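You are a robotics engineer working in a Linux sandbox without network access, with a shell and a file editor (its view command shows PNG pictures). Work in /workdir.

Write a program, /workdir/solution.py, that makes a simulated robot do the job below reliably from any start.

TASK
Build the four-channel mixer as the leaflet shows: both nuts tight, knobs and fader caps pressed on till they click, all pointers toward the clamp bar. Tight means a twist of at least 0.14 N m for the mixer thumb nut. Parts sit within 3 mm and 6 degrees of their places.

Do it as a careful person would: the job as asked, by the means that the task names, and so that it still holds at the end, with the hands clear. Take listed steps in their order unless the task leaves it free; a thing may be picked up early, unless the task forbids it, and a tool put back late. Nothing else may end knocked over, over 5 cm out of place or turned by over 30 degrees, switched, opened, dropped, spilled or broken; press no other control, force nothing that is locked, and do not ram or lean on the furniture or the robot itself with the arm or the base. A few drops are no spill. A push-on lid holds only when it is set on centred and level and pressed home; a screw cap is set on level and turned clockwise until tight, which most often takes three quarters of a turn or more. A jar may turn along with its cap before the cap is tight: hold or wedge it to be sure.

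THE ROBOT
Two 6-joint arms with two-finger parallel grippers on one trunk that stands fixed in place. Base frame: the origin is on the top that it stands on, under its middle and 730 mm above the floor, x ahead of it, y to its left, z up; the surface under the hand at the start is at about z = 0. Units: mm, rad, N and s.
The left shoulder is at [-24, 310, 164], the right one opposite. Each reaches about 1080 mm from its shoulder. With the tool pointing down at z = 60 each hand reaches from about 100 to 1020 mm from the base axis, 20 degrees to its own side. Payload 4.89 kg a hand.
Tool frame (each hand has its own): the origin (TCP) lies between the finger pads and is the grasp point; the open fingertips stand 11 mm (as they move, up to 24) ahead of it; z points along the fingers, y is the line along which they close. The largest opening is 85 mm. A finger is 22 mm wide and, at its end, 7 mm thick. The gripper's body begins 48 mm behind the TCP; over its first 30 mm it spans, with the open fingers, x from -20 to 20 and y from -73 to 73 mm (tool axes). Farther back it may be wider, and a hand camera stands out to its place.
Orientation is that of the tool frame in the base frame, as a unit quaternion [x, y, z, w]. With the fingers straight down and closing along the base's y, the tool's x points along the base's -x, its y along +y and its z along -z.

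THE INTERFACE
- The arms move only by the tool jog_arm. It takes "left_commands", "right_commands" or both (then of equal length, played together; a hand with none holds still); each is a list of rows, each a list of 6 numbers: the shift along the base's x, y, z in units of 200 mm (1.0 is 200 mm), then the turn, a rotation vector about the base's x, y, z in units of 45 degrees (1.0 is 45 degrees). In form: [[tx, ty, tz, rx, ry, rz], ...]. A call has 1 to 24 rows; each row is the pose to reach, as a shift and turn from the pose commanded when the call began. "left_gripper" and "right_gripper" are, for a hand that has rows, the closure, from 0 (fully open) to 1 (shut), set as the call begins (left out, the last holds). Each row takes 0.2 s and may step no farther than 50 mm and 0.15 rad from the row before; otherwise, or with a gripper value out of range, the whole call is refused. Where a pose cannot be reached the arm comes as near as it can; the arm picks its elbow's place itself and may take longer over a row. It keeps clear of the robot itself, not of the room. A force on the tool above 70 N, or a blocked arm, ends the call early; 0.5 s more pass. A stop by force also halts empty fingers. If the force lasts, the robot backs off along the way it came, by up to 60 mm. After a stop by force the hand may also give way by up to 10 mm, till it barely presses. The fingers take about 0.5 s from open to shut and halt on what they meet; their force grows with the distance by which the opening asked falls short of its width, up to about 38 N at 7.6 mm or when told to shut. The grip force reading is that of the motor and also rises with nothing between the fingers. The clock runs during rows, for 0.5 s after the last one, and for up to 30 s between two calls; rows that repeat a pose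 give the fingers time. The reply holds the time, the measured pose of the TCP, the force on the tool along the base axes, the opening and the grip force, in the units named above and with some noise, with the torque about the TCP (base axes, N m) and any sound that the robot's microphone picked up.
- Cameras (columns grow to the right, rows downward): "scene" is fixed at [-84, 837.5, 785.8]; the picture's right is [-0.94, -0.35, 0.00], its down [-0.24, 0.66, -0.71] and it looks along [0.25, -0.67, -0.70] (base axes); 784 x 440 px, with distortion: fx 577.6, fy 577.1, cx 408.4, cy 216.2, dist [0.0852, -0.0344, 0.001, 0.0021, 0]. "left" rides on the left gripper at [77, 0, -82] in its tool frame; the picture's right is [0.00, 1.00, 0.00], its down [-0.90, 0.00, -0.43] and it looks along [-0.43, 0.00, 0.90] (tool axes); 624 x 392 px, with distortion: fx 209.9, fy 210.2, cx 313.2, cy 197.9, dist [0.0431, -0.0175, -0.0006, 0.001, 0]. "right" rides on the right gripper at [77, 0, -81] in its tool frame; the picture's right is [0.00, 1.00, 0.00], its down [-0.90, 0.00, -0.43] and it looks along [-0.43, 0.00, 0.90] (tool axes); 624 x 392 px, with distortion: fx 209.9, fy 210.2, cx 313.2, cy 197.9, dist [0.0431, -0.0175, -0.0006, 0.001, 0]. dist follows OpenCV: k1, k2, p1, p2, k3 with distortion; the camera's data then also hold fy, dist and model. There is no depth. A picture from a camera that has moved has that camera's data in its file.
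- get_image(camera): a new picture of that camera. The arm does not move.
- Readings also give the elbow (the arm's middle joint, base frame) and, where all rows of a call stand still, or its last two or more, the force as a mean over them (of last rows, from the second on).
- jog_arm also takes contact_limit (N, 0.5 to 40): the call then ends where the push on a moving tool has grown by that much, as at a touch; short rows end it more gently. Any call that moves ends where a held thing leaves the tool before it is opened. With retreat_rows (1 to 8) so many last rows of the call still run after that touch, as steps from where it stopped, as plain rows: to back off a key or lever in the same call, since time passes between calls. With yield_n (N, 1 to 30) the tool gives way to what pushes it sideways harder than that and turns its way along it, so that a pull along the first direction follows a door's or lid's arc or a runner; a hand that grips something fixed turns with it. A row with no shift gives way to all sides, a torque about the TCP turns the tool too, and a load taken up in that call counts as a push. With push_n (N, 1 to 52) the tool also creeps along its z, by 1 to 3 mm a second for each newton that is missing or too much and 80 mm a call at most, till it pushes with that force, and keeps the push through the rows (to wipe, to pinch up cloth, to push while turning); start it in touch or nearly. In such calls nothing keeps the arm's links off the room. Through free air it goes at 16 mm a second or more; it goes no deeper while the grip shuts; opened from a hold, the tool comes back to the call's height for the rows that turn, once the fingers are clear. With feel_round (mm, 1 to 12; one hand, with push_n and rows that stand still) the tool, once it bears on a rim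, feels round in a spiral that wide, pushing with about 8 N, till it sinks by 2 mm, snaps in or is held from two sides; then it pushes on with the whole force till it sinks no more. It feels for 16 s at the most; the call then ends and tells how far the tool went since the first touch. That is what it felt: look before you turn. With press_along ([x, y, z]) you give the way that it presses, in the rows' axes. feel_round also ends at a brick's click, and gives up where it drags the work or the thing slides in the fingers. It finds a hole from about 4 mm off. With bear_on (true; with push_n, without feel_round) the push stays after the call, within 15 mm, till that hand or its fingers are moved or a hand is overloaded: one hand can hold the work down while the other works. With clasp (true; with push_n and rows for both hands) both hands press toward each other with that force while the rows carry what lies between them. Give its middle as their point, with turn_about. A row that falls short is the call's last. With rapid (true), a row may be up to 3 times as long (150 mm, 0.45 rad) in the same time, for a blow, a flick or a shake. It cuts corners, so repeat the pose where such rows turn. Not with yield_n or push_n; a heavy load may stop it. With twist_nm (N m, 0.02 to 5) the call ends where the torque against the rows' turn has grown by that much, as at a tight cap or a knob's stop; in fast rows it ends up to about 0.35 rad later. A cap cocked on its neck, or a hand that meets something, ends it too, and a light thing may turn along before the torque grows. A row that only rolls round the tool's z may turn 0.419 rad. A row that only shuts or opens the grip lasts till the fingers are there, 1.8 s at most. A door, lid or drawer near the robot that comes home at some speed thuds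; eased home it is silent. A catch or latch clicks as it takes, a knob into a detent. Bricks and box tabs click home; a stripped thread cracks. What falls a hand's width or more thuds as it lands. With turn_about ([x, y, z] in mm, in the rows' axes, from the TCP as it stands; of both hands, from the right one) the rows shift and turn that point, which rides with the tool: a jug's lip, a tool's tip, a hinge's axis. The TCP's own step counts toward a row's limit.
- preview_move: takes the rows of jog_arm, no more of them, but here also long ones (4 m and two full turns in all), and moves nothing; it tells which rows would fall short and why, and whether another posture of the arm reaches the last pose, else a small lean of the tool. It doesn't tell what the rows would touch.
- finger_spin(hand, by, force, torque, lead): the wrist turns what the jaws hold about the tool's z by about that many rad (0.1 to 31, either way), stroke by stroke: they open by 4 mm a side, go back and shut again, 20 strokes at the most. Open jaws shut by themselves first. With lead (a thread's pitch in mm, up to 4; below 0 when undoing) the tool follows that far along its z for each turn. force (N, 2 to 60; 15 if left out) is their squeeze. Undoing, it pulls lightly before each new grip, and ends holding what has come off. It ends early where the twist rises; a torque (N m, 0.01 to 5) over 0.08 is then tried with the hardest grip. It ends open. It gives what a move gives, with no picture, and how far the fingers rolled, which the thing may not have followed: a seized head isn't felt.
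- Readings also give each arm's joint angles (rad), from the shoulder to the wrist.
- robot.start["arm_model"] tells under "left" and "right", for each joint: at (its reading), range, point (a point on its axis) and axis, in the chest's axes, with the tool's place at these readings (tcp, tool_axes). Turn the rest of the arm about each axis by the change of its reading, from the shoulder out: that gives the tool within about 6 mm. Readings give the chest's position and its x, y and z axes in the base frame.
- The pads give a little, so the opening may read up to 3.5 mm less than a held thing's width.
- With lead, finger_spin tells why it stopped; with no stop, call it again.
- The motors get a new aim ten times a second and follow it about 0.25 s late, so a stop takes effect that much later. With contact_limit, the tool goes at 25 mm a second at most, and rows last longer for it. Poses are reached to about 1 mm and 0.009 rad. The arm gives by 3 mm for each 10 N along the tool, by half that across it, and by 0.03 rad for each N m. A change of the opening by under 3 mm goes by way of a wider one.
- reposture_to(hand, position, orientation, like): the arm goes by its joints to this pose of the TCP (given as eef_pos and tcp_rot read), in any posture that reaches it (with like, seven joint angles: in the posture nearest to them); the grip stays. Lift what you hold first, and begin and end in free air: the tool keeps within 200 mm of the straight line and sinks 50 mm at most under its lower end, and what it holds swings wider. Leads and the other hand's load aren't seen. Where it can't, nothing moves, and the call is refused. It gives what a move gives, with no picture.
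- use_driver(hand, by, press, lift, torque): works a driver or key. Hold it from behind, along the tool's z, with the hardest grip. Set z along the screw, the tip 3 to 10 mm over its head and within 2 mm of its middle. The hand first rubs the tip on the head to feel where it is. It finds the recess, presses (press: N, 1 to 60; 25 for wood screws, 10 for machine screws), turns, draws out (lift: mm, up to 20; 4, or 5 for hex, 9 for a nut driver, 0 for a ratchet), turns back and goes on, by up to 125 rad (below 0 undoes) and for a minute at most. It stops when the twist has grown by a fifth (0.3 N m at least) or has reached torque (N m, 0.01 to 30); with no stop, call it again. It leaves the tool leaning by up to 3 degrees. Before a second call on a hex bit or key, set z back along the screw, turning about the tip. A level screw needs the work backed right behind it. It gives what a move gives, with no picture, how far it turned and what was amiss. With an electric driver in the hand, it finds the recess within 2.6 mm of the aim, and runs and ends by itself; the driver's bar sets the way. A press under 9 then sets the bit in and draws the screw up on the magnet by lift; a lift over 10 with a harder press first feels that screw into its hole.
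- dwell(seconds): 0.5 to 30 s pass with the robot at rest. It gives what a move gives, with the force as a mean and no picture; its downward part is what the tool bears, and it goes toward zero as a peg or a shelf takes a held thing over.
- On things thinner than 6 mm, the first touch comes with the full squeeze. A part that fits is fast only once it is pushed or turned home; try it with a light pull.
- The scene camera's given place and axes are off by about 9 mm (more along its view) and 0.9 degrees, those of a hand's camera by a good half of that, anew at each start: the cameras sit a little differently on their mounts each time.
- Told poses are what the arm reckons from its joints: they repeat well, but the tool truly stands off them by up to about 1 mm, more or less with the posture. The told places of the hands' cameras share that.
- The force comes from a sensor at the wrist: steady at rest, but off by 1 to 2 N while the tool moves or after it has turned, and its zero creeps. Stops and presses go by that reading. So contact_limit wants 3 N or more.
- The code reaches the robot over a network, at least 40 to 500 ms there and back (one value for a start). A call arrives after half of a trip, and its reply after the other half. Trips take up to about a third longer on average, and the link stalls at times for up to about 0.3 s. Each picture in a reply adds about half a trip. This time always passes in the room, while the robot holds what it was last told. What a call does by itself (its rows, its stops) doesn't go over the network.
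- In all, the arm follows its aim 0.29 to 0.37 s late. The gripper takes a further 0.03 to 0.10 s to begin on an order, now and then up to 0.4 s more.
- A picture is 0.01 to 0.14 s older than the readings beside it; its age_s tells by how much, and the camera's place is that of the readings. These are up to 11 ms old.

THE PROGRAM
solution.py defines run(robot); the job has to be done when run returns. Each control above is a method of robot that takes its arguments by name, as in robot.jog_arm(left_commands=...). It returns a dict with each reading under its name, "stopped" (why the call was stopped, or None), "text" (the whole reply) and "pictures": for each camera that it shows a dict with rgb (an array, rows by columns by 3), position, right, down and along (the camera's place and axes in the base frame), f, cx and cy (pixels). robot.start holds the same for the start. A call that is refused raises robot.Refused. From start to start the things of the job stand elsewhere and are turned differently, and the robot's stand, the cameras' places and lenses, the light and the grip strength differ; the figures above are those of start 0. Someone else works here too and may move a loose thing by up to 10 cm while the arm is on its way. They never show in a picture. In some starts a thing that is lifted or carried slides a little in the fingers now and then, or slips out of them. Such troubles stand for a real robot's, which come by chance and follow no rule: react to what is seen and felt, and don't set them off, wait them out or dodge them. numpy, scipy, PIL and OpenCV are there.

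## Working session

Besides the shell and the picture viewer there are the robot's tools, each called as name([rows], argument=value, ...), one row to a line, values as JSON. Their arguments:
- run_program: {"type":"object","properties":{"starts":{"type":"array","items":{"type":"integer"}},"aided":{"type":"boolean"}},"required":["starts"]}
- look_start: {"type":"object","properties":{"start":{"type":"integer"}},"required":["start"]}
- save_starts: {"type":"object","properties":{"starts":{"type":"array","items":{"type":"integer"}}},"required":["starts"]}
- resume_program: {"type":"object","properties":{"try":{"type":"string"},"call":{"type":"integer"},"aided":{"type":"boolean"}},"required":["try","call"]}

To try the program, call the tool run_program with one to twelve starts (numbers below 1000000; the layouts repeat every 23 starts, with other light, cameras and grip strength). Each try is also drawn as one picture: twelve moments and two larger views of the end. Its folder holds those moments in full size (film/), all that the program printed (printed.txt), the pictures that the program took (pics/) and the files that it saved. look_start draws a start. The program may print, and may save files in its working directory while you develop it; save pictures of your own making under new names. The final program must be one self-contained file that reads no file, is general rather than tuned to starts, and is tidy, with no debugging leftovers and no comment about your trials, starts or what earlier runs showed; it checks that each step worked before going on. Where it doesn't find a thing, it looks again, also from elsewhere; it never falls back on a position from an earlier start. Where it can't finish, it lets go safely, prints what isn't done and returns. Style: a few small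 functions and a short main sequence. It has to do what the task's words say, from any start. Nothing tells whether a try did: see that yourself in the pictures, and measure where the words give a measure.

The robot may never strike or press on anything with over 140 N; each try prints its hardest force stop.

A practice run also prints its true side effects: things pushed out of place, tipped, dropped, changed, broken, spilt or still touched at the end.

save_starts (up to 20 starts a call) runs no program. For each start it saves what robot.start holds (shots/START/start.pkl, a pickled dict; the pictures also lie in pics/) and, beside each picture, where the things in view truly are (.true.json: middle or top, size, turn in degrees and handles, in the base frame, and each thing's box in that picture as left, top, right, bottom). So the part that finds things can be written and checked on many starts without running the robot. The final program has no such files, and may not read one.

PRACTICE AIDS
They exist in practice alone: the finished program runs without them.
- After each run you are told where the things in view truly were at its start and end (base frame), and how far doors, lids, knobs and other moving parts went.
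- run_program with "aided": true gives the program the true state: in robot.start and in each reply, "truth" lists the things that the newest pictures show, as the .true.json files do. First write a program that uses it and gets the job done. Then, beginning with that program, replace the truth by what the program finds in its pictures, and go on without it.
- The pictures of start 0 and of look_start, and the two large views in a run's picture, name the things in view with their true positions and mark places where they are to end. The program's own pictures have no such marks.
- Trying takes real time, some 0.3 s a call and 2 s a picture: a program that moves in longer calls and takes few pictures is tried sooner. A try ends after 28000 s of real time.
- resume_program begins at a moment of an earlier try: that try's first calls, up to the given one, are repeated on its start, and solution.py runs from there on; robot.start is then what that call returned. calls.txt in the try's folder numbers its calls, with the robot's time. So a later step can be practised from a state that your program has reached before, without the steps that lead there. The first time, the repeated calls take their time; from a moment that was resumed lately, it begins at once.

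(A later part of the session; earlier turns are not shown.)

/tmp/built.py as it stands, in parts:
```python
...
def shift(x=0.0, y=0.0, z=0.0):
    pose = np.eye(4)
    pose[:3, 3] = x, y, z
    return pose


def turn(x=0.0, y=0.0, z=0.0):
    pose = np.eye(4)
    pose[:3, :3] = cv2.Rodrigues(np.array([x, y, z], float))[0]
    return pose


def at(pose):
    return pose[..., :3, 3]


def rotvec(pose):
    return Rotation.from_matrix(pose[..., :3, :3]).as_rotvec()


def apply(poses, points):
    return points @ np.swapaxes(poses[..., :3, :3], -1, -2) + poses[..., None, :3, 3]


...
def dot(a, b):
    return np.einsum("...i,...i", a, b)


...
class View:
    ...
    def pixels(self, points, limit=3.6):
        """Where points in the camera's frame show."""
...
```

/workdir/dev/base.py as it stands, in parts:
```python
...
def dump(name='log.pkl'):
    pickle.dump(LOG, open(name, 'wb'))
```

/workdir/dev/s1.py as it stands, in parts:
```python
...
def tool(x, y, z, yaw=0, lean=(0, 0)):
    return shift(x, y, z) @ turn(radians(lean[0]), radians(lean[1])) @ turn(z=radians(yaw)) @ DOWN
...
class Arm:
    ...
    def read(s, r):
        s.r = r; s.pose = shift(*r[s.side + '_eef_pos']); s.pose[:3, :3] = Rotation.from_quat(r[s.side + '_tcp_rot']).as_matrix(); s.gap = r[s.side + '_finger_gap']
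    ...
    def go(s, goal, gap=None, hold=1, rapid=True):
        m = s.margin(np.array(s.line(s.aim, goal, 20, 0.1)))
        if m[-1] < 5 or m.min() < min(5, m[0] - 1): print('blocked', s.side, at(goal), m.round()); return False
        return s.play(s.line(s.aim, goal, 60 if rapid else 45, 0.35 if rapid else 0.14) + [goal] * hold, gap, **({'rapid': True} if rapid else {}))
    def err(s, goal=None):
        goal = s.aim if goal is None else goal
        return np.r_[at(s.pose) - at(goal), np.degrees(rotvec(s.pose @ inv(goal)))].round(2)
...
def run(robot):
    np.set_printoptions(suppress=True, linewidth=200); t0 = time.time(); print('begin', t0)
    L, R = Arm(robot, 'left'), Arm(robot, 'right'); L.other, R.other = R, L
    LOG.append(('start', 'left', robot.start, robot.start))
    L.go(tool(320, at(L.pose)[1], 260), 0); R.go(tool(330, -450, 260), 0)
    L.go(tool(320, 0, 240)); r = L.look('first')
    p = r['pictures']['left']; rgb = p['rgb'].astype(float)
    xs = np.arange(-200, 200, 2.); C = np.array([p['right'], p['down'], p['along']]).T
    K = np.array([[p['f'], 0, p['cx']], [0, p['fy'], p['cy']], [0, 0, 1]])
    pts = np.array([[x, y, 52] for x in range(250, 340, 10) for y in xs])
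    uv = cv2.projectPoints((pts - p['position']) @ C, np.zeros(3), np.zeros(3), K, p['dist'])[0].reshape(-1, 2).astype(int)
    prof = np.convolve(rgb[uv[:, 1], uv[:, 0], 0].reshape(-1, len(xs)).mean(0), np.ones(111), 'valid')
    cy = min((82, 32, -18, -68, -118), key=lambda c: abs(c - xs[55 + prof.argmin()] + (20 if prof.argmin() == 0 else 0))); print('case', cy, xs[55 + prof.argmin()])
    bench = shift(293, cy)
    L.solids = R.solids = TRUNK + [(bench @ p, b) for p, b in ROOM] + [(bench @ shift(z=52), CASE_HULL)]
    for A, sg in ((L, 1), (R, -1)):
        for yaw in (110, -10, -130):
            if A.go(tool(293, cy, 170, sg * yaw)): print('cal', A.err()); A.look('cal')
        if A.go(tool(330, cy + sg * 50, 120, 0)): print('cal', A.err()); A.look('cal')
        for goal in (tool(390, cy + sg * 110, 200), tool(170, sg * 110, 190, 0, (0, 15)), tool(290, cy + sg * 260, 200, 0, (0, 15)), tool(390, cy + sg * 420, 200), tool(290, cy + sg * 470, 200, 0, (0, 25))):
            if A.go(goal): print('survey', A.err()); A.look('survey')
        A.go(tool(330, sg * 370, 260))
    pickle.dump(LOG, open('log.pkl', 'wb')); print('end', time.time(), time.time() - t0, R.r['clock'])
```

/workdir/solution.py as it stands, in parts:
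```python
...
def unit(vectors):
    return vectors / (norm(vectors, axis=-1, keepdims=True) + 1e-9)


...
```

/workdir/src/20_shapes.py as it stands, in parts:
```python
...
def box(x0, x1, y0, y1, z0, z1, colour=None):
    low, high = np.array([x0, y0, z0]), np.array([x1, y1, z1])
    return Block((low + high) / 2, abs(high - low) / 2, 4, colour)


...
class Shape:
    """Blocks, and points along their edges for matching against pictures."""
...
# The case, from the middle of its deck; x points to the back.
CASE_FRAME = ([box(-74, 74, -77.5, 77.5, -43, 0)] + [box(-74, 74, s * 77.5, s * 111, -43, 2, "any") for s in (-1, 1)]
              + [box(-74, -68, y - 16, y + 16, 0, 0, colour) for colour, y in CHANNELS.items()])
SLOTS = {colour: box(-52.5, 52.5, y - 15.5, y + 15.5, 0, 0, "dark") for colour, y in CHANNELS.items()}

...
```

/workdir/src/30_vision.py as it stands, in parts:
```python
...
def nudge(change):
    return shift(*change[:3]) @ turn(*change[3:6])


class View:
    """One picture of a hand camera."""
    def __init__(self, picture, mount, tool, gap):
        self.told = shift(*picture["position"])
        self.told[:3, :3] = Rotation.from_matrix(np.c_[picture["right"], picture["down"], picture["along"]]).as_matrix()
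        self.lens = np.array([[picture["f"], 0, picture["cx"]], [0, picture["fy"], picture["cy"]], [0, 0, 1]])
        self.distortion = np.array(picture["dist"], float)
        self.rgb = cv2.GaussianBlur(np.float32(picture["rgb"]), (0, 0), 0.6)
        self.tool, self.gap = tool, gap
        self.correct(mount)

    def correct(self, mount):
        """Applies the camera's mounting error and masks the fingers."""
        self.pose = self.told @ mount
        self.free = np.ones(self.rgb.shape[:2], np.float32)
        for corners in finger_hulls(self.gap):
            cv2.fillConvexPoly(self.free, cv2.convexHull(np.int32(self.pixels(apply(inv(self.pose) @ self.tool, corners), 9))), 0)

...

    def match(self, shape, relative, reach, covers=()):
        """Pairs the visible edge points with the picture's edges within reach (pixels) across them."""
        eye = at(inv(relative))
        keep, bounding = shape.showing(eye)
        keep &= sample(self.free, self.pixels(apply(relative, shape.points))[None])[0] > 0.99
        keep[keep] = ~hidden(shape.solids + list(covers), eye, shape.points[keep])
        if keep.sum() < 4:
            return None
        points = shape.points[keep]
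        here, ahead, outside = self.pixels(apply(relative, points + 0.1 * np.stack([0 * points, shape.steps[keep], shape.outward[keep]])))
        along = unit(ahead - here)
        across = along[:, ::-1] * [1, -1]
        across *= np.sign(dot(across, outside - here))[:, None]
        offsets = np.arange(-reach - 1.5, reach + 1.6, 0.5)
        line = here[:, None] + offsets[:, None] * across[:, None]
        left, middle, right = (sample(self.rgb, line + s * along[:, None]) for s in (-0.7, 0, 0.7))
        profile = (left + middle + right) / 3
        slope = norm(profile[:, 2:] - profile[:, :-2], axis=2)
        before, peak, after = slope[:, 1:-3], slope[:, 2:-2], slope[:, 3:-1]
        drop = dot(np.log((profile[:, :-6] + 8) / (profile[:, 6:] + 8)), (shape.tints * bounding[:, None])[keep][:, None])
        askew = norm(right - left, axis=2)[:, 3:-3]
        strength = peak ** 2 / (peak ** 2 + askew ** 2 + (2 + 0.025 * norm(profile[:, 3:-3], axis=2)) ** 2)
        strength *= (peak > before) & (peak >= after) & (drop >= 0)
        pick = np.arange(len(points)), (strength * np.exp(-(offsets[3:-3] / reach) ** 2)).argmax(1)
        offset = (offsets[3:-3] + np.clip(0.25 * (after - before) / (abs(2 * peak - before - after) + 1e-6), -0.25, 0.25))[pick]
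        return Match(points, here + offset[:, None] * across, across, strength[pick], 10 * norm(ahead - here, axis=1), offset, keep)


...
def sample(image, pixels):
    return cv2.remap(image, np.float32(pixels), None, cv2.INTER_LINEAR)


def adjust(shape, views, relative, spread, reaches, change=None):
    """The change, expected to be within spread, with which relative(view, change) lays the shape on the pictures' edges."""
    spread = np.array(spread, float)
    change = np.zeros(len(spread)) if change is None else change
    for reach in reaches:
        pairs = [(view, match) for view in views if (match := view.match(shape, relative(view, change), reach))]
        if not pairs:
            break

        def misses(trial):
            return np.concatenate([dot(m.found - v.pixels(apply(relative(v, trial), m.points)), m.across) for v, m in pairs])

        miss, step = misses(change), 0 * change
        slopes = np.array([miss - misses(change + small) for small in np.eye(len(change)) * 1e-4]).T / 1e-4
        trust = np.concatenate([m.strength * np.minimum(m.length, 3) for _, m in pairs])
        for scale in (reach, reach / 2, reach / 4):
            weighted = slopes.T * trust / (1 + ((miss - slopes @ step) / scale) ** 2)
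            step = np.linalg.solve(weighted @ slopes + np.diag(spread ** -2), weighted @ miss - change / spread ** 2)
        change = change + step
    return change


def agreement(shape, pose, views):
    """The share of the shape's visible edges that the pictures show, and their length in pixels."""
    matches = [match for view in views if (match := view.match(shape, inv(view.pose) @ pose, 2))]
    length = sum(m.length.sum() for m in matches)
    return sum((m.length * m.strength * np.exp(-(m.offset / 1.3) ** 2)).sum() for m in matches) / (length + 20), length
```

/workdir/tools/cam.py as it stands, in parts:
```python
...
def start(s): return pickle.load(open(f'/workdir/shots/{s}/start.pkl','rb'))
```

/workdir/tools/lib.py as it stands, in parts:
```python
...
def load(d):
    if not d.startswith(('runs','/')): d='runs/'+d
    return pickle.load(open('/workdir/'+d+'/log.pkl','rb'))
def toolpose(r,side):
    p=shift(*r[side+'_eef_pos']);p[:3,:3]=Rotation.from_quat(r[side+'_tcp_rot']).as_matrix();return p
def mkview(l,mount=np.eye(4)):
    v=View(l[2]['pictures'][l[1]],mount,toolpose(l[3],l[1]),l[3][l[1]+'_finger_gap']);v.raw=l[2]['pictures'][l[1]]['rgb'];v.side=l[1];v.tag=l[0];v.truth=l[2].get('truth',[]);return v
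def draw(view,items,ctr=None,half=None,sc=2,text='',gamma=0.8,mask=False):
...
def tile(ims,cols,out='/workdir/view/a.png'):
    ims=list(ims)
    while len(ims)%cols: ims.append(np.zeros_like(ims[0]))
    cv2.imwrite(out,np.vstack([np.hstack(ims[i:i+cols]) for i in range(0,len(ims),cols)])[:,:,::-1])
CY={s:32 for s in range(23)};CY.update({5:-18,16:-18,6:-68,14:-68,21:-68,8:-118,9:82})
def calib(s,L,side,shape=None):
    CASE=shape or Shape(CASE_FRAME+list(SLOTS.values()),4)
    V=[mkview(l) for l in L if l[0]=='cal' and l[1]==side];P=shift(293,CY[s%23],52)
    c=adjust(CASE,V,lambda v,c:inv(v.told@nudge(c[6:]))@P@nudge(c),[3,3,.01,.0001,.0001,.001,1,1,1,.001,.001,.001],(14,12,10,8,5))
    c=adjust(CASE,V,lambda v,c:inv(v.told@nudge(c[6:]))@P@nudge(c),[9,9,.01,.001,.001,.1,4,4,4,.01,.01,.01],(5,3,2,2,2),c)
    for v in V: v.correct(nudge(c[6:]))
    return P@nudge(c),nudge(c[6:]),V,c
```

```bash
cd /workdir && cat >> tools/lib.py <<'E'
def ortho(v,P,x0,x1,y0,y1,z,s):
    Y,X=np.meshgrid(np.arange(y1,y0,-s),np.arange(x1,x0,-s));uv=v.pixels(apply(inv(v.pose)@P,np.stack([X,Y,0*X+z],-1)))
    return cv2.remap(v.raw,np.float32(uv),None,cv2.INTER_CUBIC)
E
cat > /tmp/t.py <<'E'
exec(open('/workdir/tools/lib.py').read())
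ims=[]
for s,side,k in ((9,'right',3),(9,'right',2),(8,'right',0),(0,'right',3)):
    L=load(f'012_start{s}');P,M,V,c=calib(s,L,side)
    im=ortho(V[k],P,-84,84,-120,120,0,0.25);im=np.uint8(255*(im/255)**0.55)
    for x in range(-80,81,10):
        for y in range(-120,121,10): cv2.circle(im,((120-y)*4,(84-x)*4),1,(0,255,255),-1)
    ims.append(im)
tile(ims,2)
E
python3 /tmp/t.py
```

```text
(no output)
```

View /workdir/view/a.png

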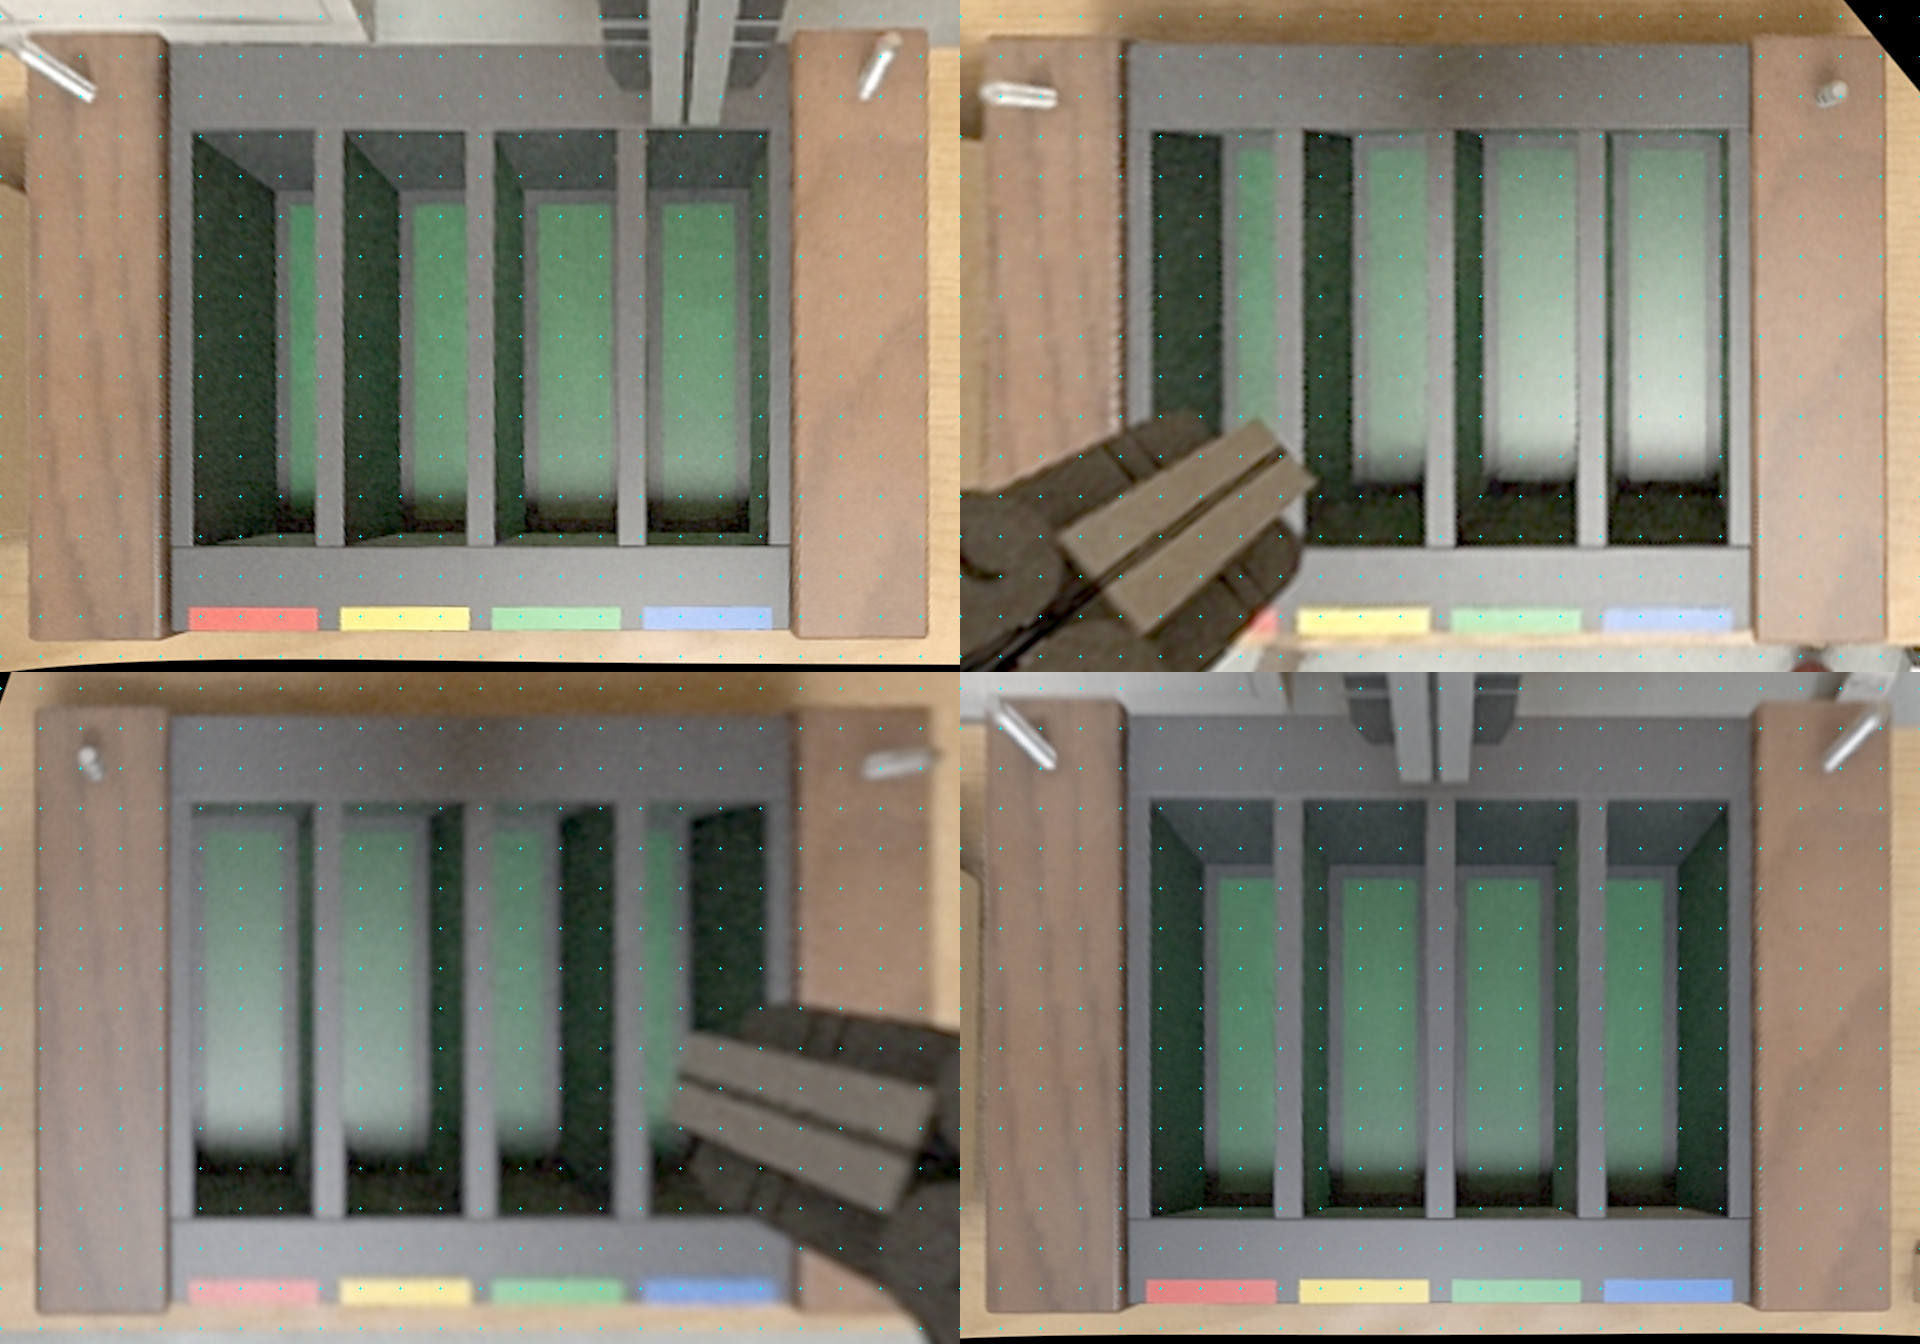

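```bash
cd /workdir && python3 - <<'E'
s=open('src/30_vision.py').read()
a=s.index('def adjust(');b=s.index('def agreement')
s=s[:a]+'''def adjust(terms, spread, reaches, change=None):
    """The change, expected within spread, that lays shapes on the pictures' edges.

    Each term is a view, a shape and a function of the view and the change that gives the shape's pose in the camera's frame.
    """
    spread = np.array(spread, float)
    change = np.zeros(len(spread)) if change is None else change
    for reach in reaches:
        pairs = [(view, match, place) for view, shape, place in terms if (match := view.match(shape, place(view, change), reach))]
        if not pairs:
            break

        def misses(trial):
            return np.concatenate([dot(m.found - v.pixels(apply(place(v, trial), m.points)), m.across) for v, m, place in pairs])

        miss, step = misses(change), 0 * change
        slopes = np.array([miss - misses(change + small) for small in np.eye(len(change)) * 1e-4]).T / 1e-4
        trust = np.concatenate([m.strength * np.minimum(m.length, 3) for _, m, _ in pairs])
        for scale in (reach, reach / 2, reach / 4):
            weighted = slopes.T * trust / (1 + ((miss - slopes @ step) / scale) ** 2)
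            step = np.linalg.solve(weighted @ slopes + np.diag(spread ** -2), weighted @ miss - change / spread ** 2)
        change = change + step
    return change


'''+s[b:]
open('src/30_vision.py','w').write(s)
s=open('src/20_shapes.py').read()
s=s.replace('box(-74, -68, y - 16','box(-73.5, -67.6, y - 16').replace('box(-52.5, 52.5, y - 15.5','box(-52.4, 52.4, y - 15.5').replace('-43, 2, "any") for s','-43, 2) for s')
open('src/20_shapes.py','w').write(s)
s=open('tools/lib.py').read()
a=s.index('def calib');b=s.index('def ortho')
s=s[:a]+'''def calib(s,L,side,shape=None,pads=None):
    CASE=shape or Shape(CASE_FRAME+list(SLOTS.values()),3)
    V=[mkview(l) for l in L if l[0]=='cal' and l[1]==side];P=shift(293,CY[s%23],52)
    T=[(v,CASE,lambda v,c:inv(v.told@nudge(c[6:]))@P@nudge(c)) for v in V]
    c=adjust(T,[3,3,.01,.0001,.0001,.001,1,1,1,.001,.001,.001],(14,12,10,8,5))
    c=adjust(T,[9,9,.01,.001,.001,.1,4,4,8,.01,.01,.01],(5,3,2,2,2),c)
    if pads:
        for v in V: v.free[:]=1
        c=adjust(T+[(v,pads,lambda v,c:inv(v.told@nudge(c[6:]))@v.tool) for v in V],[9,9,.01,.001,.001,.1,4,4,8,.01,.01,.01],(3,2,2),c)
    for v in V: v.correct(nudge(c[6:]))
    return P@nudge(c),nudge(c[6:]),V,c
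'''+s[b:]
s=s.replace("def mkview(l,mount=np.eye(4)):\n","""def told(p):
    T=shift(*p['position']);T[:3,:3]=Rotation.from_matrix(np.c_[p['right'],p['down'],p['along']]).as_matrix();return T
try: NOM=pickle.load(open('/tmp/nom.pkl','rb'))
except Exception:
    NOM={}
    for side in ('left','right'):
        A=np.array([inv(toolpose(r,side))@told(r['pictures'][side]) for r in (pickle.load(open(f'/workdir/shots/{k}/start.pkl','rb')) for k in range(40))])
        print(side,at(A).mean(0),at(A).std(0),np.degrees(rotvec(A)).mean(0),np.degrees(rotvec(A)).std(0));NOM[side]=nudge(np.r_[at(A).mean(0),rotvec(A).mean(0)])
    pickle.dump(NOM,open('/tmp/nom.pkl','wb'))
def mkview(l,mount=np.eye(4)):
""").replace("mount,toolpose(l[3],l[1]),","mount,told(l[2]['pictures'][l[1]])@inv(NOM[l[1]]),")
open('tools/lib.py','w').write(s)
E
cat > /tmp/t.py <<'E'
exec(open('/workdir/tools/lib.py').read())
ims=[];print(NOM)
for s in (9,0,8,21):
    L=load(f'012_start{s}')
    for side in ('left','right'):
        P,M,V,c=calib(s,L,side)
        print(s,side,c[:3],np.degrees(c[3:6]),c[6:9],np.degrees(c[9:]),V[1].gap)
        im=ortho(V[1],V[1].tool@shift(11)@turn(y=pi/2),-30,20,-14,14,0,0.125);im=np.uint8(255*(im/255)**0.55)
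        for x in range(-30,21,5):
            for y in range(-10,11,5): cv2.circle(im,((14-y)*8,(20-x)*8),1,(0,255,255) if x else (255,0,0),-1)
        ims.append(im)
tile(ims,8)
E
python3 /tmp/t.py
```

```text
left [ 76.92  -0.04 -81.81] [0.42 0.45 0.19] [-19.98 -20.    88.36] [0.06 0.05 0.06]
right [ 76.89  -0.02 -80.99] [0.25 0.21 0.36] [-19.99 -19.98  88.38] [0.05 0.05 0.06]
{'left': array([[  0.  ,  -0.9 ,  -0.43,  76.92],
       [  1.  ,   0.  ,  -0.  ,  -0.04],
       [  0.  ,  -0.43,   0.9 , -81.81],
       [  0.  ,   0.  ,   0.  ,   1.  ]]), 'right': array([[  0.  ,  -0.9 ,  -0.43,  76.89],
       [  1.  ,   0.  ,   0.  ,  -0.02],
       [ -0.  ,  -0.43,   0.9 , -80.99],
       [  0.  ,   0.  ,   0.  ,   1.  ]])}
9 left [ 0.84 -0.09  0.  ] [0.05 0.07 0.09] [-7.98 -1.69 -7.84] [-0.43  1.11  0.21] 0.0
9 right [ 0.69 -0.2  -0.  ] [-0.06  0.02  0.11] [ 4.82  7.42 -0.15] [ 0.14 -0.03  0.31] 0.0
0 left [-0.45 -0.39 -0.  ] [-0.01 -0.03 -0.09] [-2.43  2.42 -0.49] [-0.23  0.08 -0.47] 0.0
0 right [ 0.31 -0.11 -0.  ] [-0.02  0.08  0.14] [-1.05  0.87  3.2 ] [-0.67  0.   -0.09] 0.0
8 left [0.33 0.23 0.  ] [ 0.08  0.07 -0.14] [-1.15  1.22 16.25] [-0.08  0.11  0.05] 0.0
8 right [0.35 0.19 0.  ] [ 0.02  0.09 -0.05] [-1.68  1.52 -3.77] [-0.11  0.44 -0.19] 0.0
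21 left [0.41 0.26 0.  ] [ 0.05  0.1  -0.07] [ 3.27 -0.66  5.84] [-0.29  0.39 -0.44] 0.0
21 right [ 0.4  -0.42 -0.  ] [-0.05  0.09  0.06] [-3.89  1.44 -6.12] [0.06 0.41 0.12] 0.0
```

View /workdir/view/a.png

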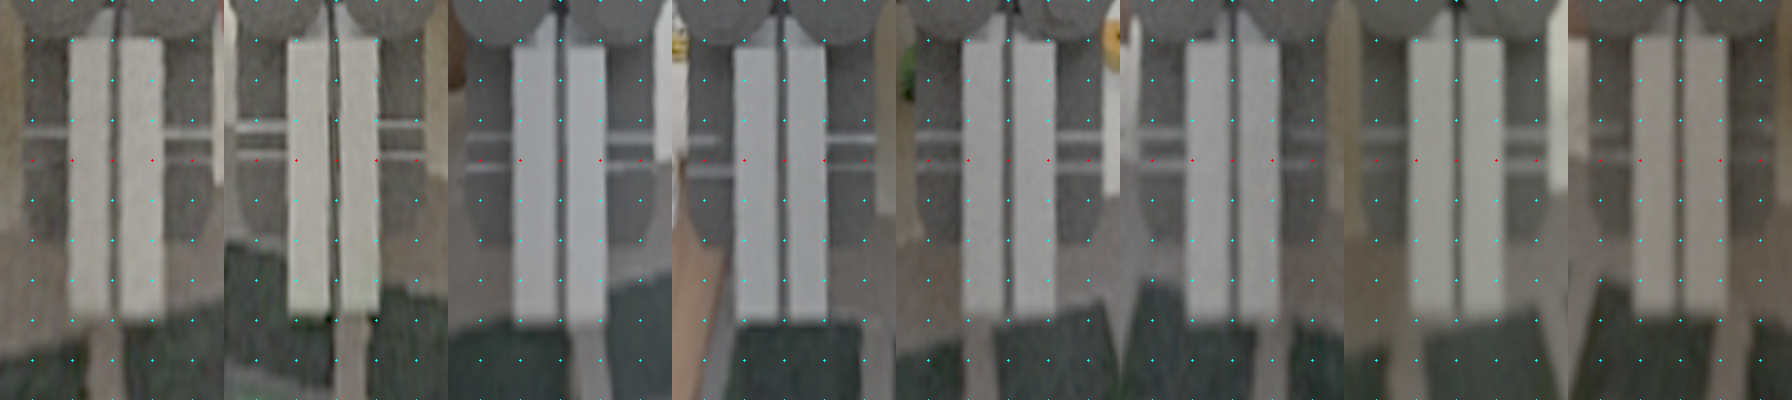

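```bash
cd /workdir && python3 - <<'E'
s=open('src/30_vision.py').read()
s=s.replace('''        self.tool, self.gap = tool, gap
''','''        self.logs = np.log(self.rgb + 8)
        dx, dy = (cv2.Scharr(self.logs, -1, k, 1 - k) / 32 for k in (1, 0))
        xx, xy, yy = (cv2.GaussianBlur(dot(a, b), (0, 0), 1.3) for a, b in ((dx, dx), (dx, dy), (dy, dy)))
        self.grain = np.dstack([yy - xx, -2 * xy]) / (xx + yy + 0.006)[..., None]  # the edges' direction, as a doubled angle
        self.tool, self.gap = tool, gap
''')
s=s.replace('''    def match(self''','''    def rate(self, shape, poses):
        """Roughly, for many poses at once: the length of edge that the picture bears out, and the length in view."""
        relative = np.float32(inv(self.pose) @ poses)
        showing, bounding = shape.showing(at(inv(relative)))
        here, ahead = (self.pixels(apply(relative, np.float32(shape.points + s * shape.steps))) for s in (0, 1))
        u, v = np.moveaxis(ahead - here, -1, 0)
        length, grain = np.hypot(u, v) + 1e-6, sample(self.grain, here)
        weight = showing * sample(self.free, here)
        return (weight * (grain[..., 0] * (u * u - v * v) + grain[..., 1] * 2 * u * v) / length).sum(1), (weight * length).sum(1)

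    def spots(self, colour, size):
        """Rays to the patches of this colour and about this size on the table, with their strength."""
        grid = np.dstack([*np.meshgrid(np.arange(-90, 600, 2.0), at(self.pose)[1] + np.arange(-450, 450, 2.0)), np.full((450, 345), 10)])
        local = apply(inv(self.pose), grid)
        pixels = self.pixels(local)
        seen = (sample(self.free, pixels) > 0.99) & (local[..., 2] > 1)
        level = cv2.remap(likeness(self.logs, colour), np.float32(pixels), None, cv2.INTER_LINEAR, borderMode=cv2.BORDER_REPLICATE)
        kernel = cv2.getStructuringElement(cv2.MORPH_ELLIPSE, (size | 1, size | 1))
        level = cv2.GaussianBlur(cv2.morphologyEx(level, cv2.MORPH_TOPHAT, kernel) * seen, (0, 0), size / 8)
        peaks = (level == cv2.dilate(level, np.ones((5, 5)))) & (level > 0.08)
        return zip(level[peaks], unit(grid[peaks] - at(self.pose)))

    def match(self''')
s=s.replace('''def adjust(''','''def likeness(logs, colour):
    """How well logarithmic colours pass for the named one."""
    r, g, b = np.moveaxis(logs, -1, 0)
    if colour in ("white", "dark"):
        return np.minimum(r, b) if colour == "white" else -g
    lead = {"red": r - np.maximum(g, b) - abs(g - b) - 0.2, "green": g - np.maximum(r, b) - 0.05, "blue": b - np.maximum(r, g) - 0.1}
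    return np.maximum(lead.get(colour, np.minimum(r, g) - b - 0.15), 0)


def adjust(''')
open('src/30_vision.py','w').write(s)
s=open('dev/s1.py').read()
a=s.index("    p = r['pictures']['left']");b=s.index("    bench =")
s=s[:a]+'''    v = View(r['pictures']['left'], np.eye(4), L.pose, 0); CASE = Shape(CASE_FRAME + list(SLOTS.values()), 8); best = (-1,)
    for _, ray in v.spots('red', 16):
        p = at(v.pose) + ray * (52 - at(v.pose)[2]) / ray[2]
        P = np.array([shift(*p) @ turn(z=a) @ shift(70.5, -57 + d) for a in np.arange(-0.3, 0.3, 0.02) for d in (-6, -3, 0, 3, 6)]); g, n = v.rate(CASE, P); q = g / (n + 300)
        if q.max() > best[0]: best = (q.max(), P[q.argmax()])
    cy = min((82, 32, -18, -68, -118), key=lambda c: abs(c - best[1][1, 3])); print('case', cy, best[0], at(best[1]))
'''+s[b:]
s=s.replace("print('cal', A.err()); ","").replace("print('survey', A.err()); ","").replace("; print('begin', t0)","").replace("print('blocked', s.side, at(goal), m.round())","print('blocked', at(goal))")
s=s.replace("if m[-1] < 5 or m.min() < min(5, m[0] - 1)","if m[-1] < 12 or m.min() < min(12, m[0] - 1)").replace("A.go(tool(330, sg * 370, 260))","A.go(tool(330, min(sg * 370, cy + 420), 260))")
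s=s.replace("""        for goal in (tool(390, cy + sg * 110, 200), tool(170, sg * 110, 190, 0, (0, 15)), tool(290, cy + sg * 260, 200, 0, (0, 15)), tool(390, cy + sg * 420, 200), tool(290, cy + sg * 470, 200, 0, (0, 25))):""",
"""        for goal in ([tool(190, 110, 190, 0, (0, 15)), tool(320, cy + 230, 200, 0, (0, 15)), tool(340, cy + 410, 200, 0, (0, 10))] if sg > 0 else
                     [tool(430, cy - 70, 190), tool(190, -130, 190, 0, (0, 15)), tool(290, cy - 270, 190, 0, (0, 15)), tool(430, cy - 340, 190), tool(330, cy - 490, 190, 0, (0, 10))]):""")
open('dev/s1.py','w').write(s)
E
cat src/*.py dev/s1.py > solution.py
cat > /tmp/t.py <<'E'
exec(open('/workdir/tools/lib.py').read())
for s in (9,0,8,21):
    v=mkview(load(f'012_start{s}')[1]);t=time.time()
    CASE = Shape(CASE_FRAME + list(SLOTS.values()), 8);out=[]
    for st, ray in v.spots('red', 16):
        p = at(v.pose) + ray * (52 - at(v.pose)[2]) / ray[2]
        P = np.array([shift(*p) @ turn(z=a) @ shift(70.5, -57 + d) for a in np.arange(-0.3, 0.3, 0.02) for d in (-6, -3, 0, 3, 6)]); g, n = v.rate(CASE, P); q = g / (n + 300)
        out.append(np.r_[q.max(),st,at(P[q.argmax()])])
    print(s,len(out),np.array(sorted(out,key=lambda o:-o[0])[:3]),time.time()-t)
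E
python3 /tmp/t.py
```

```text
9 9 [[  0.62   0.32 297.16  80.7   52.  ]
 [  0.23   0.65 295.79 278.03  52.  ]
 [  0.1    0.29 256.33 -69.6   52.  ]] 0.20305132865905762
0 10 [[  0.64   0.33 290.13  35.06  52.  ]
 [  0.3    0.74 301.88 274.5   52.  ]
 [  0.26   0.77 305.96 268.02  52.  ]] 0.12285923957824707
8 12 [[   0.54    0.3   283.34 -121.85   52.  ]
 [   0.3     0.68  290.91  134.47   52.  ]
 [   0.24    0.74  299.3   133.15   52.  ]] 0.30203914642333984
21 8 [[  0.62   0.21 288.94 -73.45  52.  ]
 [  0.61   0.21 288.48 -72.17  52.  ]
 [  0.17   0.54 278.51 139.14  52.  ]] 0.22512340545654297
```

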